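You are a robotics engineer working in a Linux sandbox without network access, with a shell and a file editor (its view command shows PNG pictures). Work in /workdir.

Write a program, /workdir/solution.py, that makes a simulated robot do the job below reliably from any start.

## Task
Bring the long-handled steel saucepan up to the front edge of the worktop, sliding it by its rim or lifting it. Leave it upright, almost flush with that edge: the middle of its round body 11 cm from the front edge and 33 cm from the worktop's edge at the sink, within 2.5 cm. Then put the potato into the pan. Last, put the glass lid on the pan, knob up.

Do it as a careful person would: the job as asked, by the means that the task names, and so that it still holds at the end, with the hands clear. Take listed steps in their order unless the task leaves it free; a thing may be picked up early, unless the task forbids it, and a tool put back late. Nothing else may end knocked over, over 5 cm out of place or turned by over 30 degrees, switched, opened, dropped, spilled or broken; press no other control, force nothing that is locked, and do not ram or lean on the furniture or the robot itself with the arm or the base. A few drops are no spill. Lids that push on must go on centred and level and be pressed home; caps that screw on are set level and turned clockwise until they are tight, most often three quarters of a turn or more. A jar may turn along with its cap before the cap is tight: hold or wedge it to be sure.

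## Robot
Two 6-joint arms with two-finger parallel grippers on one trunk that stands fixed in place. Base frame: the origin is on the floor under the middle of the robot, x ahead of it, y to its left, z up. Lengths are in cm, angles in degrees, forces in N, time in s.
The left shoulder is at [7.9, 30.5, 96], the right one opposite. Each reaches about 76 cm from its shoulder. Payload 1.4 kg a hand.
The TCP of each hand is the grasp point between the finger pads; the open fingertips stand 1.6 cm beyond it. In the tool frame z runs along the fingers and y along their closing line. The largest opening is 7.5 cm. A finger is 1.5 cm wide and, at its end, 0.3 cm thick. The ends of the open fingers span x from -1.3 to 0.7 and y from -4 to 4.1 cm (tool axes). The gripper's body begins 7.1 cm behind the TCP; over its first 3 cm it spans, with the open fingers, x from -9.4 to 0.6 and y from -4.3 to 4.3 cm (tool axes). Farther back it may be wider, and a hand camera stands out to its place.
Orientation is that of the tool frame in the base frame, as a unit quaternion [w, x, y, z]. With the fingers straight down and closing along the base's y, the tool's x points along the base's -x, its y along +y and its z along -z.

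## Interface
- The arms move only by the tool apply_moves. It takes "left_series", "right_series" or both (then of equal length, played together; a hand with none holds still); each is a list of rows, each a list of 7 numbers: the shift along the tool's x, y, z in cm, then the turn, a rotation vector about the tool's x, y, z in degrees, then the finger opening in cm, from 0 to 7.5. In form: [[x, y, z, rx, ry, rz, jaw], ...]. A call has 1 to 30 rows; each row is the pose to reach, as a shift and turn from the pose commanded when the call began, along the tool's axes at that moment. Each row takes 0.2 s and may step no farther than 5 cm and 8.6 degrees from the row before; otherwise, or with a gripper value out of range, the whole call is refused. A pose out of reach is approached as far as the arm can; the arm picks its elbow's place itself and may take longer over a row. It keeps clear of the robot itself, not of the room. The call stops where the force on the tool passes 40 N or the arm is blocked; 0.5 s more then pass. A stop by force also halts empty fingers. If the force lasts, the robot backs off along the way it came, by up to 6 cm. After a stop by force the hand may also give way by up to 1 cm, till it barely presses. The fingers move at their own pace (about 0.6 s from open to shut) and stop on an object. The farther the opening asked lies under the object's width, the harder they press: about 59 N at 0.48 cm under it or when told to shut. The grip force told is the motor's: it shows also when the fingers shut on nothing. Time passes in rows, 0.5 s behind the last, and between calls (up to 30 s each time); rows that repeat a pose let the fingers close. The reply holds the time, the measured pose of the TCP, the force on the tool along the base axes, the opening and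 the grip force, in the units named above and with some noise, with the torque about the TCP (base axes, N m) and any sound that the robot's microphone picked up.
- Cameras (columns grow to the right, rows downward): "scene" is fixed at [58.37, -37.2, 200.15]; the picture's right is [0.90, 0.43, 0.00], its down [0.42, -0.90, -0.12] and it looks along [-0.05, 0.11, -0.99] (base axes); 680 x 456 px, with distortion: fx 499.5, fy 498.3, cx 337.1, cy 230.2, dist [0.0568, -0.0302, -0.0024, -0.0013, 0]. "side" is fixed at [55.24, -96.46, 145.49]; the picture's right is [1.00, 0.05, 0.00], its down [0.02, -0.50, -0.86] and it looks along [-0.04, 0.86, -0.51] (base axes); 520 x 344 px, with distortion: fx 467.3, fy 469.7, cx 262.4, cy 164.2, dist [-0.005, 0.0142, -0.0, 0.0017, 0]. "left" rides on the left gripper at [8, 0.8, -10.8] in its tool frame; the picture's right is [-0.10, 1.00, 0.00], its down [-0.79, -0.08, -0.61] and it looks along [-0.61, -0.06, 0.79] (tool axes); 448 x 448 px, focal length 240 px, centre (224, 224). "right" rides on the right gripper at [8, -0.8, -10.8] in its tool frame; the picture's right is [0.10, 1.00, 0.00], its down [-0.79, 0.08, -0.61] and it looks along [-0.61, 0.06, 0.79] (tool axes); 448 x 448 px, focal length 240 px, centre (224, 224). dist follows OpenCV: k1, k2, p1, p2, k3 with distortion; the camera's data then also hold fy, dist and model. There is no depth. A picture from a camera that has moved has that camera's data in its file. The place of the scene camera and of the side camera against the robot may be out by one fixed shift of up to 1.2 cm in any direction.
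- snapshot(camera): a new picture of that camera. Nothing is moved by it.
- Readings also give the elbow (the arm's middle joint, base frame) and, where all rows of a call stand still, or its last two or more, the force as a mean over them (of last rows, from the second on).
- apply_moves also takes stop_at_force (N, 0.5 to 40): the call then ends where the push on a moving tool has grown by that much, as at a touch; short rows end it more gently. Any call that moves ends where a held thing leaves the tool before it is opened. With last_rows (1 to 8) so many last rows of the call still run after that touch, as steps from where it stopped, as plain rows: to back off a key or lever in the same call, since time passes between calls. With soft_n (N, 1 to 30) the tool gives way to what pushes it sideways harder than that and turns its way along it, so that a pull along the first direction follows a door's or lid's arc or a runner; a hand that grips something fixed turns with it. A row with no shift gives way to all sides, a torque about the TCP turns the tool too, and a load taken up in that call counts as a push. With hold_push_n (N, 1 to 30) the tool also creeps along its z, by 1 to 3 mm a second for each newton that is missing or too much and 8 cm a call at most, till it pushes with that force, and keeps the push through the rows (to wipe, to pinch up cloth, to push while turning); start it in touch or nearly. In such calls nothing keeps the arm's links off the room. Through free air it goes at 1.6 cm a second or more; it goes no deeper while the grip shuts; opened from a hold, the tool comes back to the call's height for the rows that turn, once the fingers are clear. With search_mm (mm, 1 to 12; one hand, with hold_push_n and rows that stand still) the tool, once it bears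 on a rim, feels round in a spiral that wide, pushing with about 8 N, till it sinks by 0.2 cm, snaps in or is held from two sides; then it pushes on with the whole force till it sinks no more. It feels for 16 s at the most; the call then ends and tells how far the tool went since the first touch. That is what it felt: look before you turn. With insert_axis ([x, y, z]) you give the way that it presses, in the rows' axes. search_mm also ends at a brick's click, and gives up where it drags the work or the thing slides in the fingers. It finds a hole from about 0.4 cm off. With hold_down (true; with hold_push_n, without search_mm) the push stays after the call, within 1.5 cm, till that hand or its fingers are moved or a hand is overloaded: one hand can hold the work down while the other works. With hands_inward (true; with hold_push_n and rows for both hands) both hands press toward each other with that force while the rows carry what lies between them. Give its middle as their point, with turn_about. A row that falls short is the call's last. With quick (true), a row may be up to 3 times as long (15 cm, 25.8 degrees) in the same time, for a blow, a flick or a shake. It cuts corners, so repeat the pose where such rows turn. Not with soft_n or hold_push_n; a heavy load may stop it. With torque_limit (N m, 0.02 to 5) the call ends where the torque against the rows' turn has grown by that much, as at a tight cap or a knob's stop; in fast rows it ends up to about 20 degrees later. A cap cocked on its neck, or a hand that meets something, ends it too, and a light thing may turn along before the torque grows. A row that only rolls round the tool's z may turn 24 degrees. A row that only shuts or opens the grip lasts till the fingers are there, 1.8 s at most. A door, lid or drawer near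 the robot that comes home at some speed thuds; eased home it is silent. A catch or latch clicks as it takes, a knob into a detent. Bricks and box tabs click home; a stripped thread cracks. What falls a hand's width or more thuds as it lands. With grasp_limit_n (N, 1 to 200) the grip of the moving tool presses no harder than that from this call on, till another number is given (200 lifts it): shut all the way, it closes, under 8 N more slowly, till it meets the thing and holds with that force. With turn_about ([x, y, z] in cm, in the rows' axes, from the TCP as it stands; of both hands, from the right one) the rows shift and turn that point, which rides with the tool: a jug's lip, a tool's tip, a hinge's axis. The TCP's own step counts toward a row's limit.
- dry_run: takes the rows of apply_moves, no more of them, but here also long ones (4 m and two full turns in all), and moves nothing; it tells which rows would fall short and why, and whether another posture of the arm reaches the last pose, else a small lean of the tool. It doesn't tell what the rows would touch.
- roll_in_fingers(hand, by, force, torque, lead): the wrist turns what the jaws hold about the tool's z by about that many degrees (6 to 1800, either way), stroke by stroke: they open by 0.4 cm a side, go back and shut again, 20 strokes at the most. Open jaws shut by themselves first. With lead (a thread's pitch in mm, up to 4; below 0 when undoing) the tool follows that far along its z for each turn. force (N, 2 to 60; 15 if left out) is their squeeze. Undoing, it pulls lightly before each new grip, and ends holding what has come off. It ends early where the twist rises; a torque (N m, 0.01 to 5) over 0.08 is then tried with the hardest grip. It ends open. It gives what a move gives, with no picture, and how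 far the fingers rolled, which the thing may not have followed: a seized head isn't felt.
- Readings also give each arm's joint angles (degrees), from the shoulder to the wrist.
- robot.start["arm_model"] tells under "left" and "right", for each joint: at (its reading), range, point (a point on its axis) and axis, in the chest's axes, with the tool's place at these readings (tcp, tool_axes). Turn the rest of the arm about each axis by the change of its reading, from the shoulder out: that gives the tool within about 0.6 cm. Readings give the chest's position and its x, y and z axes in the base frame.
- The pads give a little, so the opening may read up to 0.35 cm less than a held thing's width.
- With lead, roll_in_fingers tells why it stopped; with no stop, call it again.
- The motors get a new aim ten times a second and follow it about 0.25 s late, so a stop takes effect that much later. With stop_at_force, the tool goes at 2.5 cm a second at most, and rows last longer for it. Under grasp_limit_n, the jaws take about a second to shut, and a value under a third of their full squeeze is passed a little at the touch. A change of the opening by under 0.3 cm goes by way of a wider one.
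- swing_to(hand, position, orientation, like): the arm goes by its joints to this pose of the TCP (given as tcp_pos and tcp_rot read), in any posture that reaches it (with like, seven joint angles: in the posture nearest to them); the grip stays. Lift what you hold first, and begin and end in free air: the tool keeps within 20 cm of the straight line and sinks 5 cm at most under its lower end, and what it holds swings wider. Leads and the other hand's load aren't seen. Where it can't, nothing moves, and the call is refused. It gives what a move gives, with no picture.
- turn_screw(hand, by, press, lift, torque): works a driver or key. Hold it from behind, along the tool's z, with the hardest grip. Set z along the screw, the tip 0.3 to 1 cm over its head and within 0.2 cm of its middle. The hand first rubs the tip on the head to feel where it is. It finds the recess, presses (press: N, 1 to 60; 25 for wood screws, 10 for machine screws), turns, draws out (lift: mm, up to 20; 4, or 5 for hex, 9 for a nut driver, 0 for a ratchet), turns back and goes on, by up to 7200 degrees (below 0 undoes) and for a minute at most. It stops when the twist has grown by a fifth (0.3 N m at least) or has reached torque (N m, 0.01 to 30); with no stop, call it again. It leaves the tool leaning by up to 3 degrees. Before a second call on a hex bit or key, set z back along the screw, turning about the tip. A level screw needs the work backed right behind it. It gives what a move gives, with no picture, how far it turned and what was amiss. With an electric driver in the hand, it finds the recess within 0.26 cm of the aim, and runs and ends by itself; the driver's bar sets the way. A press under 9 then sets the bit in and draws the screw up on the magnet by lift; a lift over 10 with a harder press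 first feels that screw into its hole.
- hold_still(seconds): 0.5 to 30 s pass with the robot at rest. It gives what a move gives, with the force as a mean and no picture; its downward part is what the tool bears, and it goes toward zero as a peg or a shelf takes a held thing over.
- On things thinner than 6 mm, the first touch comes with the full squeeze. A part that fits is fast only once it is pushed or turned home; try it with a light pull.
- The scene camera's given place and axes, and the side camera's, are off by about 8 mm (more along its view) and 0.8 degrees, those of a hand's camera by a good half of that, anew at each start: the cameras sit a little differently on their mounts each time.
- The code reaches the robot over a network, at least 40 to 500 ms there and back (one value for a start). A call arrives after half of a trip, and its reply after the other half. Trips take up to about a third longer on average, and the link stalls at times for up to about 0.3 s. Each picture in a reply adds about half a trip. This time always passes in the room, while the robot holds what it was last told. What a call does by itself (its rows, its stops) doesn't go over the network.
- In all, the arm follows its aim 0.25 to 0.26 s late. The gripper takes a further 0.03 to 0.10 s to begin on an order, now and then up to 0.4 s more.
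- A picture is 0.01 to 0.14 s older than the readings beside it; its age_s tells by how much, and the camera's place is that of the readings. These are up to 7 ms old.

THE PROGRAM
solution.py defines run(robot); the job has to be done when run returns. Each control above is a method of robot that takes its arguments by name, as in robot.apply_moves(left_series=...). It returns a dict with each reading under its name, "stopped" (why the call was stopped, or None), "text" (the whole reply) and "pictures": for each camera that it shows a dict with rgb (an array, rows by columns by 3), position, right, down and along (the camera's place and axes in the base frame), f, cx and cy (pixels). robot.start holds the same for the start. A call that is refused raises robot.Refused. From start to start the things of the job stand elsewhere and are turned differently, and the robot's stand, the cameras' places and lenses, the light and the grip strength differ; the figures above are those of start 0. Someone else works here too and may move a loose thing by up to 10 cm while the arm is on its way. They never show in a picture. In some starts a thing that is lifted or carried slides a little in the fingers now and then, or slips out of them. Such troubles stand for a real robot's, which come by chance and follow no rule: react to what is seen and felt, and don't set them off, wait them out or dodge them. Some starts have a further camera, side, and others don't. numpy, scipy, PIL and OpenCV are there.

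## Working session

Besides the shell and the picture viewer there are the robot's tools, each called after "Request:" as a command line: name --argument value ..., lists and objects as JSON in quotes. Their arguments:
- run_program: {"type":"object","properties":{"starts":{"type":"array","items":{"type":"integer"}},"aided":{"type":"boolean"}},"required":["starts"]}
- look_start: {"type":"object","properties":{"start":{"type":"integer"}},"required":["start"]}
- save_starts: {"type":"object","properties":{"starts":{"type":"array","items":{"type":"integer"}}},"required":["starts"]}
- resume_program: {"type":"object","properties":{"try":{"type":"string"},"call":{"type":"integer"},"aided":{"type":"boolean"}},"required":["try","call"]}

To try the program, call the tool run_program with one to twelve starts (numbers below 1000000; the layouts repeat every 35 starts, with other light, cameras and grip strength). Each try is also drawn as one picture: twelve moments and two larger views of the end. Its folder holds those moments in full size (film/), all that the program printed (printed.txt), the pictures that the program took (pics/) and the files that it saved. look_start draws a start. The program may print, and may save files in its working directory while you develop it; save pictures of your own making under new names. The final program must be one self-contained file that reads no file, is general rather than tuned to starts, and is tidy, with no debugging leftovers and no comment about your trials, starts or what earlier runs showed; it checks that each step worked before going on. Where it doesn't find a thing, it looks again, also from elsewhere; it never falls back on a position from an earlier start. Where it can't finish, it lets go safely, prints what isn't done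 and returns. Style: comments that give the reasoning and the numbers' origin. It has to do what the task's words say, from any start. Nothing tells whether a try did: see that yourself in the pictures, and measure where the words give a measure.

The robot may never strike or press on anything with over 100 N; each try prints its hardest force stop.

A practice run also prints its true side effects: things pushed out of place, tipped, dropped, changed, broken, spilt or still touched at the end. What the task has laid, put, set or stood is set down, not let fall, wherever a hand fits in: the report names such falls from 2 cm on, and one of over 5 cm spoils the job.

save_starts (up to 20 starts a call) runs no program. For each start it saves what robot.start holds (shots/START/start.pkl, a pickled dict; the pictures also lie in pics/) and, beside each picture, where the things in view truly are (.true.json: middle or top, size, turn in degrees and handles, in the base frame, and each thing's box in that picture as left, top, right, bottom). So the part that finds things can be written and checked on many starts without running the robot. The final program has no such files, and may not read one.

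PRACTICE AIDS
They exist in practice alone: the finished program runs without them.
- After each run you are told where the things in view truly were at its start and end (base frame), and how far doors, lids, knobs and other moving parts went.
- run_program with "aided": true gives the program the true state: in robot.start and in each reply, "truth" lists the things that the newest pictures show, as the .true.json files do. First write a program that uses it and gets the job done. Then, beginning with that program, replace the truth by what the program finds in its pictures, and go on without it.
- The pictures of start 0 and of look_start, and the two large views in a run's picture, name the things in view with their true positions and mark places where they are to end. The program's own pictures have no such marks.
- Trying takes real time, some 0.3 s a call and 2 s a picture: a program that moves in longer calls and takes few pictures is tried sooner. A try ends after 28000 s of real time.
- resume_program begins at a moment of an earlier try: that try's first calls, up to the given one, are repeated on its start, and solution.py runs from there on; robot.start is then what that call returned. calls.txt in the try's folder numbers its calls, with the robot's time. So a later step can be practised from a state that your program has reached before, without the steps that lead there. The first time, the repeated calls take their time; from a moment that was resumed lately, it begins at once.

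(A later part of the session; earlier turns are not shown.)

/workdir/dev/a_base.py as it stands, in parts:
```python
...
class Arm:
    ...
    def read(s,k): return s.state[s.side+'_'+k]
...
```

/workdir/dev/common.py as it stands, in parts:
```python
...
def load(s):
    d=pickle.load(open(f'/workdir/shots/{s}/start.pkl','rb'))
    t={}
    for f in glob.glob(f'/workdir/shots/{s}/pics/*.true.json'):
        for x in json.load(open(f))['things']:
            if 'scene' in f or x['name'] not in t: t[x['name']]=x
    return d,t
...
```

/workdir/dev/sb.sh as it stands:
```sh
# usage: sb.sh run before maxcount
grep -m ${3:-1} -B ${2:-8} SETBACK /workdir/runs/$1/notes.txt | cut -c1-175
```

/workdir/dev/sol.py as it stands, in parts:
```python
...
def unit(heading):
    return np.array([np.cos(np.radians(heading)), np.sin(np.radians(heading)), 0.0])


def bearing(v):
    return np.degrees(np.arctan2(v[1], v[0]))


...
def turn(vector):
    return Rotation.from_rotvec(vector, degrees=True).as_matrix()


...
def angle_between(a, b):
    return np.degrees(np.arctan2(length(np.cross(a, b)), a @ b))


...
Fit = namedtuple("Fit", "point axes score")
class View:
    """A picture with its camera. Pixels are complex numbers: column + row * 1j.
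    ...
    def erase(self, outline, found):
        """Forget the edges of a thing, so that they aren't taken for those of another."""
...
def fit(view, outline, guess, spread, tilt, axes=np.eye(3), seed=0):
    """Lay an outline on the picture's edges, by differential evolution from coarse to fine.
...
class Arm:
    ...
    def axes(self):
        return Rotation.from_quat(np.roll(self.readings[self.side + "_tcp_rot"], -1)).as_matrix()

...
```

Request:
run_program --starts '[108,114,122,123,124,125,126,127,128,129,130,131]' --aided true

```text
start 108: the program ran to its end; ended at 147 s after 94 calls; force stops 0; side effects: none; picture: runs/012_start108/film.png
truly, at the start (base frame, cm): saucepan middle [71.5, -26.6, 94.9], turned -90.0 degrees; long worktop top [52.0, 32.0, 90.0], turned -90.0 degrees; potato middle [47.0, -38.9, 92.6], turned 122.0 degrees; saucepan lid middle [53.7, 21.6, 92.9], turned -86.0 degrees; dishwasher start button middle [40.4, -33.5, 79.1], slid to -0.0 (shut 0.0, open 0.2); dishwasher program dial middle [39.5, -5.7, 79.7], turned to 0.0 degrees (shut 0.0, open 240.0); cutlery drawer middle [58.2, 50.5, 72.7], slid to 0.0 (shut 0.0, open 46.0); bottle brush middle [68.5, 20.0, 93.2], turned -92.0 degrees
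truly, at the end (base frame, cm): saucepan middle [53.4, -17.3, 94.9], turned -61.0 degrees; long worktop top [52.0, 32.0, 90.0], turned -90.0 degrees; potato middle [49.0, -10.3, 93.1], turned -150.0 degrees; saucepan lid middle [49.5, -10.0, 101.6], turned -118.0 degrees
truly, parts that move: dishwasher start button slides from 0 (shut) to 2 (open) mm: -0 at the start, -0 to -0 on the way, -0 at the end; dishwasher program dial turns from 0 (shut) to 240 (open) degrees: 0 at the start, 0 to 0 on the way, 0 at the end; cutlery drawer slides from 0 (shut) to 460 (open) mm: 0 at the start, 0 to 0 on the way, 0 at the end
Done: the pan stands at the front edge, with the potato in it and the lid on.

start 114: the program ran to its end; ended at 154 s after 94 calls; force stops 0; side effects: none; picture: runs/012_start114/film.png
truly, at the start (base frame, cm): saucepan middle [66.9, -21.3, 94.9], turned -90.0 degrees; long worktop top [47.0, 42.0, 90.0], turned -90.0 degrees; potato middle [42.3, -29.9, 92.6], turned 87.0 degrees; saucepan lid middle [49.7, 27.9, 92.9], turned -90.0 degrees; dishwasher start button middle [35.4, -23.6, 79.1], slid to -0.0 (shut 0.0, open 0.2); bottle brush middle [63.5, 30.0, 93.2], turned -92.0 degrees; cutlery drawer middle [53.2, 60.5, 72.7], slid to 0.0 (shut 0.0, open 46.0); dish brush middle [70.5, 27.0, 92.0], turned -86.0 degrees
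truly, at the end (base frame, cm): saucepan middle [47.9, -7.1, 94.9], turned -62.0 degrees; long worktop top [47.0, 42.0, 90.0], turned -90.0 degrees; potato middle [44.3, 0.9, 93.1], turned -134.0 degrees; saucepan lid middle [43.8, 0.2, 101.5], turned -129.0 degrees
truly, parts that move: dishwasher start button slides from 0 (shut) to 2 (open) mm: -0 at the start, -0 to -0 on the way, -0 at the end; cutlery drawer slides from 0 (shut) to 460 (open) mm: 0 at the start, 0 to 0 on the way, 0 at the end; dishwasher program dial turns from 0 (shut) to 240 (open) degrees: 0 at the start, 0 to 0 on the way, 0 at the end
Done: the pan stands at the front edge, with the potato in it and the lid on.

start 122: the program ran to its end; ended at 158 s after 80 calls; force stops 0; side effects: none; picture: runs/012_start122/film.png
truly, at the start (base frame, cm): saucepan middle [66.6, -20.7, 94.9], turned -90.0 degrees; long worktop top [47.0, 37.0, 90.0], turned -90.0 degrees; potato middle [39.6, -30.3, 92.6], turned 98.0 degrees; saucepan lid middle [50.0, 18.0, 92.9], turned -90.0 degrees; dishwasher start button middle [35.4, -28.5, 79.1], slid to -0.0 (shut 0.0, open 0.2); bottle brush middle [63.5, 25.0, 93.2], turned -92.0 degrees; dishwasher power button middle [35.4, 5.1, 79.1], slid to -0.0 (shut 0.0, open 0.2); dishwasher program dial middle [34.5, -0.7, 79.7], turned to 0.0 degrees (shut 0.0, open 240.0); dish brush middle [70.5, 22.0, 92.0], turned -86.0 degrees
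truly, at the end (base frame, cm): saucepan middle [48.0, -11.8, 94.9], turned -56.0 degrees; long worktop top [47.0, 37.0, 90.0], turned -90.0 degrees; potato middle [43.2, -5.4, 93.1], turned 41.0 degrees; saucepan lid middle [43.2, -5.0, 101.6], turned -120.0 degrees
truly, parts that move: dishwasher start button slides from 0 (shut) to 2 (open) mm: -0 at the start, -0 to -0 on the way, -0 at the end; dishwasher power button slides from 0 (shut) to 2 (open) mm: -0 at the start, -0 to -0 on the way, -0 at the end; dishwasher program dial turns from 0 (shut) to 240 (open) degrees: 0 at the start, 0 to 0 on the way, 0 at the end; cutlery drawer slides from 0 (shut) to 460 (open) mm: 0 at the start, 0 to 0 on the way, 0 at the end
Done: the pan stands at the front edge, with the potato in it and the lid on.

start 123: the program ran to its end; ended at 165 s after 101 calls; force stops 0; side effects: none; picture: runs/012_start123/film.png
truly, at the start (base frame, cm): saucepan middle [73.3, -28.8, 94.9], turned -90.0 degrees; long worktop top [52.0, 27.0, 90.0], turned -90.0 degrees; potato middle [51.9, -36.8, 92.6], turned -178.0 degrees; saucepan lid middle [53.9, 4.4, 92.9], turned 4.0 degrees; dishwasher program dial middle [39.5, -10.8, 79.7], turned to 0.0 degrees (shut 0.0, open 240.0); dishwasher power button middle [40.4, -5.0, 79.1], slid to -0.0 (shut 0.0, open 0.2); cutlery drawer middle [58.2, 45.5, 72.7], slid to 0.0 (shut 0.0, open 46.0); bottle brush middle [68.5, 15.0, 93.2], turned -92.0 degrees
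truly, at the end (base frame, cm): saucepan middle [55.4, -19.6, 94.9], turned -29.0 degrees; long worktop top [52.0, 27.0, 90.0], turned -90.0 degrees; potato middle [48.2, -15.6, 93.1], turned -155.0 degrees; saucepan lid middle [48.2, -15.5, 101.5], turned -18.0 degrees
truly, parts that move: dishwasher program dial turns from 0 (shut) to 240 (open) degrees: 0 at the start, 0 to 0 on the way, 0 at the end; dishwasher power button slides from 0 (shut) to 2 (open) mm: -0 at the start, -0 to -0 on the way, -0 at the end; cutlery drawer slides from 0 (shut) to 460 (open) mm: 0 at the start, 0 to 0 on the way, 0 at the end
Looking again: the lid is not where it was
Done: the pan stands at the front edge, with the potato in it and the lid on.

start 124: the program ran to its end; ended at 234 s after 166 calls; force stops 0; side effects: none; picture: runs/012_start124/film.png
truly, at the start (base frame, cm): saucepan middle [67.5, -15.8, 94.9], turned -90.0 degrees; long worktop top [47.0, 42.0, 90.0], turned -90.0 degrees; potato middle [51.5, -25.7, 92.6], turned -140.0 degrees; saucepan lid middle [48.7, 22.7, 92.9], turned -94.0 degrees; dishwasher start button middle [35.4, -23.6, 79.1], slid to -0.0 (shut 0.0, open 0.2); bottle brush middle [63.5, 30.0, 93.2], turned -92.0 degrees; cutlery drawer middle [53.2, 60.5, 72.7], slid to 0.0 (shut 0.0, open 46.0); dish brush middle [70.5, 27.0, 92.0], turned -86.0 degrees
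truly, at the end (base frame, cm): saucepan middle [51.3, -3.4, 94.9], turned -30.0 degrees; long worktop top [47.0, 42.0, 90.0], turned -90.0 degrees; potato middle [44.7, 1.1, 93.1], turned -134.0 degrees; saucepan lid middle [44.1, 0.6, 101.6], turned -112.0 degrees
truly, parts that move: dishwasher start button slides from 0 (shut) to 2 (open) mm: -0 at the start, -0 to -0 on the way, -0 at the end; cutlery drawer slides from 0 (shut) to 460 (open) mm: 0 at the start, 0 to 0 on the way, 0 at the end; dishwasher program dial turns from 0 (shut) to 240 (open) degrees: 0 at the start, 0 to 0 on the way, 0 at the end; dishwasher power button slides from 0 (shut) to 2 (open) mm: -0 at the start, -0 to -0 on the way, -0 at the end
Looking again: the lid does not lie level in the rim
Looking again: the lid does not lie level in the rim
Done: the pan stands at the front edge, with the potato in it and the lid on.

start 125: the program ran to its end; ended at 180 s after 98 calls; force stops 0; side effects: none; picture: runs/012_start125/film.png
truly, at the start (base frame, cm): saucepan middle [67.9, -18.3, 94.9], turned -90.0 degrees; potato middle [47.5, -26.3, 92.6], turned 64.0 degrees; saucepan lid middle [48.2, 23.7, 92.9], turned -169.0 degrees; dishwasher start button middle [35.4, -23.6, 79.1], slid to -0.0 (shut 0.0, open 0.2); bottle brush middle [63.5, 30.0, 93.2], turned -92.0 degrees; cutlery drawer middle [53.2, 60.5, 72.7], slid to 0.0 (shut 0.0, open 46.0); dish brush middle [70.5, 27.0, 92.0], turned -86.0 degrees
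truly, at the end (base frame, cm): saucepan middle [49.5, -5.8, 94.9], turned -43.0 degrees; potato middle [43.4, -0.6, 93.1], turned 45.0 degrees; saucepan lid middle [43.4, -0.2, 101.5], turned 149.0 degrees
truly, parts that move: dishwasher start button slides from 0 (shut) to 2 (open) mm: -0 at the start, -0 to -0 on the way, -0 at the end; cutlery drawer slides from 0 (shut) to 460 (open) mm: 0 at the start, 0 to 0 on the way, 0 at the end; dishwasher program dial turns from 0 (shut) to 240 (open) degrees: 0 at the start, 0 to 0 on the way, 0 at the end
Looking again: the lid is not where it was
Done: the pan stands at the front edge, with the potato in it and the lid on.

start 126: the program ran to its end; ended at 167 s after 109 calls; force stops 0; side effects: none; picture: runs/012_start126/film.png
truly, at the start (base frame, cm): saucepan middle [68.9, -11.8, 94.9], turned -90.0 degrees; long worktop top [52.0, 47.0, 90.0], turned -90.0 degrees; potato middle [49.4, -22.6, 92.6], turned 178.0 degrees; saucepan lid middle [53.0, 22.7, 92.9], turned 78.0 degrees; dishwasher power button middle [40.4, 15.1, 79.1], slid to -0.0 (shut 0.0, open 0.2); dishwasher program dial middle [39.5, 9.3, 79.7], turned to 0.0 degrees (shut 0.0, open 240.0); bottle brush middle [68.5, 35.0, 93.2], turned -92.0 degrees
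truly, at the end (base frame, cm): saucepan middle [53.8, -2.1, 94.9], turned -49.0 degrees; long worktop top [52.0, 47.0, 90.0], turned -90.0 degrees; potato middle [49.2, 5.2, 93.1], turned -136.0 degrees; saucepan lid middle [48.3, 4.1, 101.6], turned 53.0 degrees
truly, parts that move: dishwasher power button slides from 0 (shut) to 2 (open) mm: -0 at the start, -0 to -0 on the way, -0 at the end; dishwasher program dial turns from 0 (shut) to 240 (open) degrees: 0 at the start, 0 to 0 on the way, 0 at the end; dishwasher start button slides from 0 (shut) to 2 (open) mm: -0 at the start, -0 to -0 on the way, -0 at the end
Done: the pan stands at the front edge, with the potato in it and the lid on.

start 127: the program ran to its end; ended at 170 s after 95 calls; force stops 0; side effects: none; picture: runs/012_start127/film.png
truly, at the start (base frame, cm): saucepan middle [68.9, -26.6, 94.9], turned -90.0 degrees; long worktop top [47.0, 27.0, 90.0], turned -90.0 degrees; potato middle [52.8, -43.4, 92.6], turned 2.0 degrees; saucepan lid middle [48.5, 3.2, 92.9], turned 81.0 degrees; dishwasher start button middle [35.4, -38.6, 79.1], slid to -0.0 (shut 0.0, open 0.2); cutlery drawer middle [53.2, 45.5, 72.7], slid to 0.0 (shut 0.0, open 46.0); bottle brush middle [63.5, 15.0, 93.2], turned -92.0 degrees
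truly, at the end (base frame, cm): saucepan middle [49.3, -20.8, 94.9], turned -35.0 degrees; long worktop top [47.0, 27.0, 90.0], turned -90.0 degrees; potato middle [41.8, -16.3, 93.1], turned 20.0 degrees; saucepan lid middle [42.5, -15.9, 101.5], turned 79.0 degrees
truly, parts that move: dishwasher start button slides from 0 (shut) to 2 (open) mm: -0 at the start, -0 to -0 on the way, -0 at the end; cutlery drawer slides from 0 (shut) to 460 (open) mm: 0 at the start, 0 to 0 on the way, 0 at the end; dishwasher program dial turns from 0 (shut) to 240 (open) degrees: 0 at the start, 0 to 0 on the way, 0 at the end
Done: the pan stands at the front edge, with the potato in it and the lid on.

start 128: the program ran to its end; ended at 136 s after 83 calls; force stops 0; side effects: none; picture: runs/012_start128/film.png
truly, at the start (base frame, cm): saucepan middle [68.7, -34.3, 94.9], turned -90.0 degrees; long worktop top [47.0, 22.0, 90.0], turned -90.0 degrees; potato middle [38.7, -46.9, 92.6], turned -125.0 degrees; saucepan lid middle [49.0, 5.4, 92.9], turned -3.0 degrees; dishwasher start button middle [35.4, -43.5, 79.1], slid to -0.0 (shut 0.0, open 0.2); bottle brush middle [63.5, 10.0, 93.2], turned -92.0 degrees; dishwasher program dial middle [34.5, -15.7, 79.7], turned to 0.0 degrees (shut 0.0, open 240.0); cutlery drawer middle [53.2, 40.5, 72.7], slid to 0.0 (shut 0.0, open 46.0); dishwasher power button middle [35.4, -9.9, 79.1], slid to -0.0 (shut 0.0, open 0.2)
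truly, at the end (base frame, cm): saucepan middle [48.0, -27.4, 94.9], turned -61.0 degrees; long worktop top [47.0, 22.0, 90.0], turned -90.0 degrees; potato middle [43.6, -20.5, 93.1], turned 16.0 degrees; saucepan lid middle [43.9, -20.2, 101.5], turned -29.0 degrees
truly, parts that move: dishwasher start button slides from 0 (shut) to 2 (open) mm: -0 at the start, -0 to -0 on the way, -0 at the end; dishwasher program dial turns from 0 (shut) to 240 (open) degrees: 0 at the start, 0 to 0 on the way, 0 at the end; cutlery drawer slides from 0 (shut) to 460 (open) mm: 0 at the start, 0 to 0 on the way, 0 at the end; dishwasher power button slides from 0 (shut) to 2 (open) mm: -0 at the start, -0 to -0 on the way, -0 at the end
Done: the pan stands at the front edge, with the potato in it and the lid on.

start 129: the program ran to its end; ended at 186 s after 111 calls; force stops 0; side effects: none; picture: runs/012_start129/film.png
truly, at the start (base frame, cm): saucepan middle [66.5, -27.1, 94.9], turned -90.0 degrees; long worktop top [42.0, 27.0, 90.0], turned -90.0 degrees; potato middle [47.2, -42.9, 92.6], turned -139.0 degrees; saucepan lid middle [45.0, 8.0, 92.9], turned -90.0 degrees; dishwasher start button middle [30.4, -38.6, 79.1], slid to -0.0 (shut 0.0, open 0.2); bottle brush middle [58.5, 15.0, 93.2], turned -92.0 degrees; cutlery drawer middle [48.2, 45.5, 72.7], slid to 0.0 (shut 0.0, open 46.0); dish brush middle [65.5, 12.0, 92.0], turned -86.0 degrees; dishwasher program dial middle [29.5, -10.8, 79.7], turned to 0.0 degrees (shut 0.0, open 240.0)
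truly, at the end (base frame, cm): saucepan middle [46.6, -18.5, 94.9], turned -28.0 degrees; long worktop top [42.0, 27.0, 90.0], turned -90.0 degrees; potato middle [39.9, -14.5, 93.1], turned -151.0 degrees; saucepan lid middle [39.4, -14.7, 101.6], turned -120.0 degrees; cutlery drawer middle [48.2, 45.5, 72.7], slid to 0.0 (shut 0.0, open 46.0)
truly, parts that move: dishwasher start button slides from 0 (shut) to 2 (open) mm: -0 at the start, -0 to -0 on the way, -0 at the end; cutlery drawer slides from 0 (shut) to 460 (open) mm: 0 at the start, 0 to 0 on the way, 0 at the end; dishwasher program dial turns from 0 (shut) to 240 (open) degrees: 0 at the start, 0 to 0 on the way, 0 at the end
Looking again: the lid slipped out of the fingers
Looking again: the lid is not where it was
Done: the pan stands at the front edge, with the potato in it and the lid on.

start 130: the program ran to its end; ended at 134 s after 89 calls; force stops 0; side effects: none; picture: runs/012_start130/film.png
truly, at the start (base frame, cm): saucepan middle [62.8, -25.2, 94.9], turned -90.0 degrees; long worktop top [47.0, 27.0, 90.0], turned -90.0 degrees; potato middle [44.8, -44.0, 92.6], turned -179.0 degrees; saucepan lid middle [48.3, 10.0, 92.9], turned 180.0 degrees; dishwasher start button middle [35.4, -38.6, 79.1], slid to -0.0 (shut 0.0, open 0.2); dishwasher program dial middle [34.5, -10.8, 79.7], turned to 0.0 degrees (shut 0.0, open 240.0); cutlery drawer middle [53.2, 45.5, 72.7], slid to 0.0 (shut 0.0, open 46.0); bottle brush middle [63.5, 15.0, 93.2], turned -92.0 degrees
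truly, at the end (base frame, cm): saucepan middle [50.2, -21.0, 94.9], turned -42.0 degrees; long worktop top [47.0, 27.0, 90.0], turned -90.0 degrees; potato middle [43.9, -15.6, 93.1], turned -157.0 degrees; saucepan lid middle [44.1, -15.6, 101.6], turned 153.0 degrees
truly, parts that move: dishwasher start button slides from 0 (shut) to 2 (open) mm: -0 at the start, -0 to -0 on the way, -0 at the end; dishwasher program dial turns from 0 (shut) to 240 (open) degrees: 0 at the start, 0 to 0 on the way, 0 at the end; cutlery drawer slides from 0 (shut) to 460 (open) mm: 0 at the start, 0 to 0 on the way, 0 at the end
Done: the pan stands at the front edge, with the potato in it and the lid on.

start 131: the program ran to its end; ended at 163 s after 92 calls; force stops 0; side effects: none; picture: runs/012_start131/film.png
truly, at the start (base frame, cm): saucepan middle [70.7, -34.4, 94.9], turned -90.0 degrees; long worktop top [47.0, 27.0, 90.0], turned -90.0 degrees; potato middle [52.6, -43.9, 92.6], turned -116.0 degrees; saucepan lid middle [50.0, 8.0, 92.9], turned -90.0 degrees; dishwasher start button middle [35.4, -38.6, 79.1], slid to -0.0 (shut 0.0, open 0.2); dishwasher program dial middle [34.5, -10.8, 79.7], turned to 0.0 degrees (shut 0.0, open 240.0); cutlery drawer middle [53.2, 45.5, 72.7], slid to 0.0 (shut 0.0, open 46.0); bottle brush middle [63.5, 15.0, 93.2], turned -92.0 degrees
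truly, at the end (base frame, cm): saucepan middle [49.2, -20.5, 94.9], turned -45.0 degrees; long worktop top [47.0, 27.0, 90.0], turned -90.0 degrees; potato middle [44.0, -15.1, 93.1], turned 26.0 degrees; saucepan lid middle [43.4, -14.4, 101.6], turned -112.0 degrees
truly, parts that move: dishwasher start button slides from 0 (shut) to 2 (open) mm: -0 at the start, -0 to -0 on the way, -0 at the end; dishwasher program dial turns from 0 (shut) to 240 (open) degrees: 0 at the start, 0 to 0 on the way, 0 at the end; cutlery drawer slides from 0 (shut) to 460 (open) mm: 0 at the start, 0 to 0 on the way, 0 at the end
Done: the pan stands at the front edge, with the potato in it and the lid on.
```

```bash
cd /workdir/dev; for s in 123 125; do echo == $s; sh sb.sh 012_start$s 9 1 | grep -v "^    [lr] to"; done; echo == 129;  sh sb.sh 012_start129 9 2 | grep -v "^    [lr] to" | tail -9; echo == 124; awk '/STEP put_lid/{f=1} f' /workdir/runs/012_start124/notes.txt | grep -E "held|rel |SEATED|SETB|grip|plan|^#.*(left|right)|scene" | cut -c1-150 | sed 's/pot \[.*\] y-*[0-9]* t[0-9]* lid/lid/'
```

```text
== 123
#58 right t 99.20 pan [ 48.11 -15.45  94.9 ] y-30 t0 pot [ 48.2 -15.6  93.1] y-156 t8 lid [53.9  4.4 92.9] y4 t0
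  locate lid_outline [54.24  3.93 89.61] [-0.16  0.27  0.  ] [0.46 0.48 0.48] guess [53.68  4.72 90.  ]
  confirm lid [54.3   3.97 89.64] shift [ 0.9  -0.78  0.  ]
  lid plan right heading 20.11 17.74 tilt 44.00
#60 right t 102.20 pan [ 48.11 -15.45  94.9 ] y-30 t0 pot [ 48.2 -15.6  93.1] y-156 t8 lid [54.8 11.4 92.9] y5 t0
  locate lid_outline [55.38 11.07 89.64] [-0.13  0.35  0.  ] [0.04 0.1  0.43] guess [54.28  3.95 89.64]
SETBACK the lid is not where it was
== 125
  fingers [0.67 0.22 0.45 0.14]
  locate lid_outline [48.58 23.42 90.3 ] [-1.87 -1.04  0.  ] [0.52 0.54 0.54] guess [48.7  24.53 90.  ]
  confirm lid [48.34 23.86 90.15] shift [-0.93 -0.56  0.  ]
  lid plan left heading -8.26 -39.33 tilt 34.00
#59 left t 113.10 pan [43.43 -0.14 94.9 ] y-43 t0 pot [43.4 -0.6 93.1] y45 t8 lid [49.2 32.  92.9] y-170 t0
  fingers [0.74 0.19 0.44 0.15]
  locate lid_outline [49.13 31.88 89.94] [-2.18 -0.66  0.01] [0.04 0.04 0.22] guess [48.44 23.69 90.15]
SETBACK the lid is not where it was
== 129
SETBACK the lid slipped out of the fingers
--
#69 right t 123.20 pan [ 39.27 -14.6   94.9 ] y-28 t0 pot [ 39.9 -14.5  93.1] y-151 t0 lid [45.6  8.1 92.9] y-90 t0
  locate lid_outline [45.39  7.65 89.61] [-0.29  1.71  0.  ] [0.57 0.57 0.58] guess [46.18  7.76 90.  ]
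  confirm lid [45.8   7.72 89.74] shift [-0.73 -0.06  0.  ]
  lid plan right heading 43.47 23.88 tilt 34.00
#72 right t 127.30 pan [ 39.27 -14.6   94.9 ] y-28 t0 pot [ 39.9 -14.5  93.1] y-151 t0 lid [41.3 15.  92.9] y-90 t0
  locate lid_outline [41.39 14.78 89.79] [-0.24  1.57  0.  ] [0.05 0.17 0.11] guess [45.65  7.69 89.74]
SETBACK the lid is not where it was
== 124
#68 left t 110.70 pan [44.11  0.75 94.9 ] y-30 t0 lid [48.7 22.7 92.9] y-94 t0
  lid plan left heading -10.04 -37.83 tilt 34.00
#71 left t 114.20 pan [44.11  0.75 94.9 ] y-30 t0 lid [48.7 22.7 92.9] y-94 t0
#73 left t 116.60 pan [44.11  0.75 94.9 ] y-30 t0 lid [48.7 22.7 92.9] y-94 t0
#75 left t 118.60 pan [44.11  0.75 94.9 ] y-30 t0 lid [48.7 22.7 92.9] y-94 t0
    grip 3.98 52.90 [49.11 23.   94.76]
#83 left t 129.40 pan [44.11  0.75 94.9 ] y-30 t0 lid [ 39.1   4.  105.7] y-121 t0
  held [ 0.28  0.03 -0.1 ] 0.20
  rel [-4.72  3.61  6.3 ] level [ 0.22 -0.4  -0.01] seat [ 44.28   0.5  103.38]
#87 left t 134.60 pan [44.11  0.75 94.9 ] y-30 t0 lid [ 43.8   0.2 103.3] y-121 t1
#91 left t 137.80 pan [44.11  0.75 94.9 ] y-30 t0 lid [ 44.    0.1 102.2] y-121 t2
#96 left t 142.30 pan [44.11  0.75 94.9 ] y-30 t0 lid [ 44.2   0.1 101.9] y-122 t4
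SEATED ((4.470592660222876), ([ 0.12, -0.74, -0.41]))
SETBACK the lid does not lie level in the rim
#99 scene t 148.50 pan [44.11  0.75 94.9 ] y-30 t0 lid [ 44.2   0.1 101.9] y-122 t4
#102 left t 155.20 pan [44.11  0.75 94.9 ] y-30 t0 lid [ 44.2   0.1 101.9] y-122 t4
  lid plan left heading -37.46 -36.93 tilt 34.00
#104 left t 157.70 pan [44.11  0.75 94.9 ] y-30 t0 lid [ 44.2   0.1 101.9] y-122 t4
#106 left t 160.40 pan [44.11  0.75 94.9 ] y-30 t0 lid [ 44.2   0.1 101.9] y-122 t4
    grip 4.01 52.80 [ 44.5    0.87 103.76]
#113 left t 169.00 pan [44.11  0.75 94.9 ] y-30 t0 lid [ 39.    4.2 105.5] y-117 t4
  held [ 0.07 -0.01  0.23] 0.22
  rel [-4.99  3.77  6.13] level [ 4.25  1.07 -0.07] seat [ 44.13   0.82 103.54]
#116 left t 172.60 pan [44.11  0.75 94.9 ] y-30 t0 lid [ 39.3   3.4 105.5] y-117 t0
  held [0.09 0.   0.23] 0.24
  rel [-4.61  2.83  6.1 ] level [-0.43 -0.06  0.01] seat [ 44.05   0.98 103.51]
#119 left t 176.60 pan [44.11  0.75 94.9 ] y-30 t0 lid [ 43.7   0.4 103.3] y-117 t0
#123 left t 179.80 pan [44.11  0.75 94.9 ] y-30 t0 lid [ 44.2   0.1 102.1] y-116 t3
#127 left t 183.60 pan [44.11  0.75 94.9 ] y-30 t0 lid [ 44.3   0.1 101.9] y-117 t4
SEATED ((3.3211536004453746), ([ 0.15, -0.8 , -0.46]))
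SETBACK the lid does not lie level in the rim
#130 scene t 189.70 pan [44.11  0.75 94.9 ] y-30 t0 lid [ 44.3   0.1 101.9] y-117 t4
#133 left t 196.60 pan [44.11  0.75 94.9 ] y-30 t0 lid [ 44.3   0.1 101.9] y-117 t4
  lid plan left heading -37.25 -36.96 tilt 34.00
#135 left t 199.10 pan [44.11  0.75 94.9 ] y-30 t0 lid [ 44.3   0.1 101.9] y-117 t4
#137 left t 201.60 pan [44.11  0.75 94.9 ] y-30 t0 lid [ 44.3   0.1 101.9] y-117 t4
#139 left t 203.80 pan [44.11  0.75 94.9 ] y-30 t0 lid [ 44.3   0.1 101.9] y-117 t4
    grip 3.97 52.90 [ 44.74   0.89 103.59]
#148 left t 213.20 pan [44.11  0.75 94.9 ] y-30 t0 lid [ 38.9   4.3 105.5] y-113 t4
  held [ 0.02  0.02 -0.06] 0.11
  rel [-4.91  4.01  6.05] level [ 4.04  0.58 -0.06] seat [ 44.05   0.59 103.32]
#151 left t 216.40 pan [44.11  0.75 94.9 ] y-30 t0 lid [ 39.    3.2 105.6] y-113 t0
  held [ 0.01 -0.02 -0.05] 0.26
  rel [-4.86  2.69  6.26] level [-0.53 -0.48  0.  ] seat [ 44.13   0.96 103.21]
#156 left t 222.20 pan [44.11  0.75 94.9 ] y-30 t0 lid [ 43.8   0.4 103. ] y-113 t0
#160 left t 225.40 pan [44.11  0.75 94.9 ] y-30 t0 lid [ 44.1   0.6 101.7] y-112 t1
#163 left t 228.40 pan [44.11  0.75 94.9 ] y-30 t0 lid [ 44.1   0.6 101.6] y-112 t0
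SEATED ((0.48803806340562605), ([-0.05, -0.16, -0.77]))
#166 scene t 234.40 pan [44.11  0.75 94.9 ] y-30 t0 lid [ 44.1   0.6 101.6] y-112 t0
```

```bash
cd /workdir/dev; cat > w3.py <<'E'
from common import *
import glob,re
import sol as S
R=[]
for f in sorted(glob.glob('/workdir/runs/0*/notes.txt')):
    if int(f[14:17])<8: continue
    L=open(f).read().split('\n'); P=pickle.load(open(f[:-9]+'log.pkl','rb')); E={e['n']:e for e in P if 'n' in e}
    for i,l in enumerate(L):
        if l.startswith('SEATED'):
            ns=[int(x.split()[0][1:]) for x in L[:i] if x.startswith('#')][-4:]
            out=[]
            if not E[ns[0]]['T']: continue
            for n in ns:
                e=E[n]; T=e['T']; pan=np.array(T['saucepan']['centre'])-8.3*S.unit(T['saucepan']['yaw']); lid=np.array(T['saucepan lid']['centre'])
                side=e['cam']; ax=S.Rotation.from_quat(np.roll(e['st'][side+'_tcp_rot'],-1)).as_matrix(); H=S.turn(S.UP*S.bearing(ax[:,2]))
                out.append(((lid-pan-[0,0,6.65])@H,np.array(e['st'][side+'_tcp_pos'])@H,T['saucepan lid']['tilt']))
            rel=[x for x in L[:i] if x.startswith('  rel')][-1]; r=np.array(re.findall(r'\[(.*?)\]',rel)[0].split(),float)@H
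            seat=np.array(re.findall(r'\[(.*?)\]',rel)[2].split(),float)@H
            vis=out[0][0]-r+[0,0,2.15]; mot=(out[1][0]-out[0][0])-(out[1][1]-out[0][1])
            print(f[14:-10],side[0],'%2d'%S.angle_between(ax[:,2],-S.UP),'vis',vis[:2],'servo',(out[1][1]-seat)[:2],'above',out[1][0],'down',out[2][0],(out[2][1]-seat),out[3][2])
            R.append([side=='left',*vis[:2],*out[1][0][:2]])
R=np.array(R)
for k in (0,1): print(k,R[R[:,0]==k].mean(0),R[R[:,0]==k].std(0))
E
python3 w3.py
```

```text
008_start105 r 46 vis [ 0.01 -0.13] servo [-0.09 -0.36] above [ 0.24 -0.01  1.85] down [ 0.02 -0.06  0.05] [-0.1  -0.15  0.05] 0
008_start106 l 50 vis [ 0.13 -0.03] servo [ 0.07 -0.  ] above [ 0.21 -0.04  1.75] down [ 0.06 -0.04 -0.05] [-0.24  0.26  0.09] 0
008_start107 l 22 vis [-0.06 -0.12] servo [-0.18  0.12] above [-0.   -0.08  1.65] down [ 0.09 -0.03  0.05] [-1.09  1.07  0.05] 0
008_start109 l 36 vis [-0.01 -0.2 ] servo [ 1.   -1.01] above [0.19 0.09 1.25] down [ 0.04 -0.05  0.15] [ 0.74 -0.93  0.22] 0
008_start110 l 35 vis [ 0.08 -0.05] servo [-0.12  0.2 ] above [ 0.11 -0.22  1.85] down [-0.03 -0.21  0.05] [-0.39  0.41  0.08] 0
008_start111 l 55 vis [-0.07  0.02] servo [ 0.3  -0.36] above [ 0.04 -0.21  1.65] down [ 0.03 -0.07  0.15] [ 0.23 -0.24  0.28] 0
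008_start112 l 39 vis [0.03 0.32] servo [ 0.38 -0.38] above [0.13 0.37 1.85] down [0.03 0.03 0.15] [-0.01 -0.06  0.18] 0
008_start114 l 35 vis [-0.02  0.05] servo [-0.53  0.86] above [0.07 0.33 1.55] down [-0.08  0.2   0.15] [-0.79  0.83  0.2 ] 0
008_start119 l 34 vis [-0.01 -0.19] servo [ 0.22 -0.17] above [-0.03 -0.03  1.85] down [ 0.08 -0.11 -0.05] [ 0.16 -0.06 -0.03] 0
008_start132 l 19 vis [ 0.02 -0.1 ] servo [-0.17  0.17] above [0.05 0.05 1.55] down [ 0.   -0.08  0.15] [-0.89  0.73  0.17] 0
011_start108 l 57 vis [0.02 0.4 ] servo [-0.69  1.15] above [0.03 0.33 1.75] down [0.1  0.26 0.25] [-0.74  1.17  0.19] 0
011_start109 l 32 vis [-0.12 -0.27] servo [ 0.26 -0.21] above [-0.07 -0.28  1.05] down [-0.14 -0.2   0.25] [ 0.38 -0.55  0.41] 0
011_start111 r 43 vis [-0.08  0.08] servo [0.5  0.38] above [0.11 0.1  1.95] down [0.01 0.13 0.15] [0.12 0.14 0.09] 0
011_start113 l 34 vis [-0.14  0.19] servo [-0.34  0.84] above [0.07 0.19 1.55] down [-0.1   0.09  0.15] [-0.58  0.81  0.15] 0
011_start115 r 35 vis [-0.1   0.14] servo [1.07 0.92] above [0.12 0.09 1.75] down [-0.06  0.18  0.05] [0.77 0.94 0.04] 0
011_start116 l 53 vis [ 0.15 -0.13] servo [ 0.24 -0.29] above [ 0.15 -0.22  1.85] down [ 0.16 -0.08  0.05] [ 0.13 -0.11  0.07] 0
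011_start117 l 52 vis [ 0.06 -0.17] servo [-0.14  0.12] above [-0.12 -0.07  1.85] down [ 0.09  0.01 -0.05] [ 0.04  0.09 -0.01] 0
011_start118 l 32 vis [ 0.06 -0.18] servo [0.03 0.16] above [ 0.15 -0.1   1.55] down [ 0.01 -0.08  0.05] [-0.05  0.19  0.21] 0
011_start119 l 27 vis [ 0.01 -0.16] servo [ 0.33 -0.15] above [ 0.18 -0.35  1.65] down [ 0.03 -0.07  0.25] [ 0.55 -0.63  0.22] 0
011_start120 r 35 vis [-0.1  -0.03] servo [ 0.04 -0.11] above [0.13 0.01 1.75] down [ 0.03  0.03 -0.05] [ 0.07 -0.14  0.04] 0
011_start121 l 34 vis [0.17 0.11] servo [ 0.1 -0. ] above [0.26 0.26 1.85] down [0.17 0.06 0.15] [ 0.14 -0.22  0.1 ] 0
012_start108 l 58 vis [0.   0.27] servo [-0.42  0.57] above [-0.15  0.05  1.95] down [0.06 0.12 0.05] [-0.16  0.29  0.11] 0
012_start114 l 33 vis [-0.06 -0.2 ] servo [ 0.6  -0.75] above [-0.06 -0.09  1.75] down [ 0.08 -0.1   0.15] [ 0.76 -0.76  0.25] 0
012_start122 l 40 vis [-0.04 -0.12] servo [ 1.19 -1.61] above [-0.06 -0.17  1.85] down [ 0.   -0.24  0.25] [ 1.18 -1.58  0.23] 0
012_start123 r 53 vis [-0.05 -0.1 ] servo [0.29 0.22] above [ 0.2  -0.33  1.85] down [0.17 0.02 0.15] [0.23 0.21 0.22] 0
012_start124 l 31 vis [-0.01 -0.48] servo [ 0.17 -0.17] above [ 0.08 -0.63  1.75] down [ 0.3  -0.59  0.65] [ 0.35 -0.16  0.61] 4
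012_start124 l 31 vis [-0.08 -0.31] servo [-0.79  1.16] above [-0.15 -0.52  1.75] down [ 0.43 -0.5   0.55] [-0.34  1.04  0.51] 4
012_start124 l 33 vis [-0.09 -0.24] servo [ 0.18 -0.22] above [-0.07 -0.46  1.45] down [ 0.07 -0.13  0.15] [ 0.46 -0.44  0.22] 0
012_start125 l 34 vis [-0.14  0.16] servo [-0.78  0.96] above [-0.19  0.02  0.85] down [-0.05  0.01  0.15] [-0.61  0.83  0.26] 0
012_start126 l 32 vis [-0.11 -0.17] servo [ 0.24 -0.21] above [-0.03 -0.44  1.85] down [ 0.04 -0.17  0.15] [0.15 0.04 0.13] 0
012_start127 r 36 vis [0.14 0.11] servo [1.5  1.64] above [ 0.2  -0.03  1.65] down [0.05 0.13 0.05] [1.06 1.29 0.06] 0
012_start128 r 40 vis [-0.09 -0.07] servo [0.76 0.81] above [ 0.01 -0.06  1.85] down [-0.01 -0.16  0.25] [0.94 1.03 0.06] 0
012_start129 r 37 vis [-0.01 -0.01] servo [0.54 0.49] above [ 0.18 -0.18  1.85] down [ 0.08 -0.14  0.05] [0.44 0.51 0.01] 0
012_start130 r 44 vis [ 0.09 -0.16] servo [0.3  0.15] above [-0.09 -0.13  1.85] down [-0.12 -0.22  0.15] [0.41 0.16 0.13] 0
012_start131 r 39 vis [0.1  0.13] servo [0.2  0.15] above [0.37 0.21 1.65] down [0.15 0.19 0.15] [0.37 0.55 0.14] 0
0 [ 0.   -0.01 -0.    0.15 -0.03] [0.   0.09 0.11 0.12 0.15]
1 [ 1.   -0.01 -0.06  0.03 -0.09] [0.   0.08 0.21 0.12 0.26]
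```

```bash
cd /workdir/dev; cat > w4.py <<'E'
from common import *
import glob,re,sys
import sol as S
from multiprocessing import Pool
def pose(e):
    s=e['cam']; return np.array(e['st'][s+'_tcp_pos']),S.Rotation.from_quat(np.roll(e['st'][s+'_tcp_rot'],-1)).as_matrix()
def parse(l):
    a=re.findall(r'\[(.*?)\]',l); return S.Fit(np.array(a[0].split(),float),S.turn(np.array(a[1].split(),float)),0)
def one(f):
    R=[]
    L=open(f).read().split('\n'); P=pickle.load(open(f[:-9]+'log.pkl','rb')); E={e['n']:e for e in P if 'n' in e}
    for i,l in enumerate(L):
        if l.startswith('SEATED'):
            ns=[int(x.split()[0][1:]) for x in L[:i] if x.startswith('#')][-4:]
            e0,e=E[ns[0]],E[ns[1]]; T=e['T']
            if not T: continue
            cam=None; ff=[]
            for x in L[:i]:
                if x.startswith('#'): cam=x.split()[1]
                if x.startswith('  fingers') and cam==e['cam']: ff.append(tuple(np.array(x[11:-1].split(),float)))
            pan0=parse([x for x in L[:i] if x.startswith('  locate pan')][-1]); lid0=parse([x for x in L[:i] if x.startswith('  locate lid')][-2])
            p0,a0=pose(e0); p,a=pose(e); v=S.View(e['pic'],p)
            if max(ff)[0]>.35: v.eye-=a@max(ff)[1:]
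            d=a@a0.T; lid=S.fit(v,S.lid_outline,p+d@(lid0.point-p0),0.1,0.3,d@lid0.axes)
            v.erase(S.lid_outline,lid)
            g=p+pan0.point-p0-pan0.axes@(p-p0)
            H=S.turn(S.UP*S.bearing(a[:,2]))
            true=(np.array(T['saucepan lid']['centre'])-np.array(T['saucepan']['centre'])+8.3*S.unit(T['saucepan']['yaw']))@H
            rel=lambda q:((lid.point+2.9*lid.axes[:,2]-q)@pan0.axes@H-true)[:2]
            fs=[S.fit(v,S.pan_outline,g,sp,tl,pan0.axes) for sp,tl in (([.15,.15,.05],.1),([.3,.3,.1],.3))]
            print(f[14:-10],e['cam'][0],'true',true[:2],'carried',rel(g),[(rel(x.point),round(float(x.score),2)) for x in fs],round(float(lid.score),2),flush=True)
            R.append([*rel(g),*rel(fs[0].point),*rel(fs[1].point)])
    return R
with Pool(2) as pl: R=np.array(sum(pl.map(one,[f for f in sorted(glob.glob('/workdir/runs/0*/notes.txt')) if int(f[14:17])>=8]),[]))
print(R.mean(0),R.std(0),abs(R).max(0))
E
python3 w4.py | sed 's/array//g'
```

```text
008_start105 r true [ 0.24 -0.01] carried [17.16 21.29] [(([16.97, 21.26]), 0.22), (([16.91, 21.13]), 0.23)] 0.02
008_start110 l true [ 0.11 -0.22] carried [-9.2  26.21] [(([-9.23, 26.16]), 0.25), (([-9.23, 26.14]), 0.25)] -0.0
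008_start111 l true [ 0.04 -0.21] carried [-7.86 20.26] [(([-7.92, 20.11]), 0.23), (([-8.02, 20.18]), 0.25)] -0.0
008_start106 l true [ 0.21 -0.04] carried [-6.55 20.09] [(([-6.63, 20.19]), 0.28), (([-6.54, 20.12]), 0.29)] -0.0
008_start112 l true [0.13 0.37] carried [-4.31 19.28] [(([-4.51, 19.72]), 0.3), (([-4.46, 19.76]), 0.34)] 0.0
008_start107 l true [-0.   -0.08] carried [ 0.71 21.58] [(([ 0.68, 21.51]), 0.21), (([ 0.72, 21.46]), 0.22)] -0.0
008_start114 l true [0.07 0.33] carried [-7.78 24.01] [(([-7.99, 24.1 ]), 0.15), (([-7.97, 24.12]), 0.2)] -0.0
008_start109 l true [0.19 0.09] carried [-6.23 23.13] [(([-6.34, 23.26]), 0.16), (([-6.69, 23.29]), 0.19)] -0.0
011_start113 l true [0.07 0.19] carried [ 0.16 -0.06] [(([-0.07,  0.12]), 0.2), (([-0.23,  0.12]), 0.18)] 0.47
008_start119 l true [-0.03 -0.03] carried [ 5.6  25.89] [(([ 5.49, 25.84]), 0.29), (([ 4.95, 25.87]), 0.21)] 0.02
011_start115 r true [0.12 0.09] carried [-0.01 -0.06] [(([-0.06, -0.17]), 0.25), (([-0.03, -0.12]), 0.25)] 0.52
008_start132 l true [0.05 0.05] carried [-1.39 26.62] [(([-1.83, 26.63]), 0.09), (([-2.09, 26.92]), 0.15)] -0.0
011_start116 l true [ 0.15 -0.22] carried [-0.12  0.22] [(([-0.08,  0.11]), 0.27), (([0.02, 0.14]), 0.3)] 0.44
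011_start108 l true [0.03 0.33] carried [ 0.01 -0.38] [(([-0.19, -0.11]), 0.25), (([-0.23, -0.1 ]), 0.27)] 0.46
011_start109 l true [-0.07 -0.28] carried [0.05 0.3 ] [(([0.19, 0.47]), 0.12), (([0.37, 0.54]), 0.14)] 0.57
011_start117 l true [-0.12 -0.07] carried [-0.04  0.07] [(([-0.05, -0.07]), 0.27), (([-0.09, -0.09]), 0.28)] 0.5
011_start111 r true [0.11 0.1 ] carried [ 0.08 -0.12] [(([-0.03, -0.12]), 0.3), (([-0.06, -0.14]), 0.3)] 0.49
011_start118 l true [ 0.15 -0.1 ] carried [-0.06  0.16] [(([-0.05,  0.09]), 0.14), (([-0.04,  0.09]), 0.16)] 0.44
011_start119 l true [ 0.18 -0.35] carried [0.03 0.35] [(([-0.01,  0.13]), 0.24), (([-0.03,  0.14]), 0.25)] 0.53
012_start114 l true [-0.06 -0.09] carried [ 0.08 -0.05] [(([-0.03,  0.17]), 0.18), (([-1.14,  0.18]), 0.16)] 0.45
011_start120 r true [0.13 0.01] carried [0.03 0.04] [(([-0.1 , -0.02]), 0.24), (([-0.09,  0.01]), 0.25)] 0.37
012_start122 l true [-0.06 -0.17] carried [0.08 0.13] [(([0.05, 0.23]), 0.26), (([0.18, 0.09]), 0.29)] 0.51
011_start121 l true [0.26 0.26] carried [-0.12 -0.22] [(([-0.04, -0.05]), 0.22), (([-0.24,  0.11]), 0.22)] 0.53
012_start123 r true [ 0.2  -0.33] carried [-0.03  0.37] [(([-0.15,  0.01]), 0.24), (([-0.38,  0.16]), 0.24)] 0.39
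012_start108 l true [-0.15  0.05] carried [ 0.06 -0.01] [(([-0.16,  0.08]), 0.27), (([-0.17,  0.09]), 0.28)] 0.43
012_start124 l true [ 0.08 -0.63] carried [-0.11  0.65] [(([-0.18,  0.21]), 0.2), (([-0.34,  0.32]), 0.23)] 0.6
012_start124 l true [-0.15 -0.52] carried [0.13 0.56] [(([0.06, 0.06]), 0.22), (([0.02, 0.03]), 0.24)] 0.6
012_start126 l true [-0.03 -0.44] carried [0.17 0.38] [(([0.01, 0.23]), 0.29), (([0.08, 0.15]), 0.3)] 0.52
012_start124 l true [-0.07 -0.46] carried [0.03 0.54] [(([-0.14,  0.16]), 0.19), (([-0.27,  0.26]), 0.21)] 0.58
012_start127 r true [ 0.2  -0.03] carried [-0.08  0.02] [(([-0.29,  0.03]), 0.22), (([-0.08,  0.03]), 0.25)] 0.42
012_start125 l true [-0.19  0.02] carried [ 0.09 -0.04] [(([-0.11, -0.11]), 0.12), (([-0.03, -0.09]), 0.13)] 0.51
012_start128 r true [ 0.01 -0.06] carried [0.09 0.08] [(([-0.06, -0.19]), 0.23), (([-0.08, -0.17]), 0.25)] 0.36
012_start129 r true [ 0.18 -0.18] carried [-0.04  0.24] [(([-0.12,  0.03]), 0.21), (([0.09, 0.  ]), 0.25)] 0.49
012_start131 r true [0.37 0.21] carried [-0.19 -0.12] [(([-0.13, -0.04]), 0.24), (([-0.33, -0.1 ]), 0.24)] 0.5
012_start130 r true [-0.09 -0.13] carried [-0.02  0.11] [(([-0.09,  0.1 ]), 0.26), (([-0.08,  0.11]), 0.26)] 0.37
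[-0.56  6.61 -0.66  6.58 -0.73  6.59] [ 4.22 10.35  4.22 10.4   4.21 10.41] [17.16 26.62 16.97 26.63 16.91 26.92]
```

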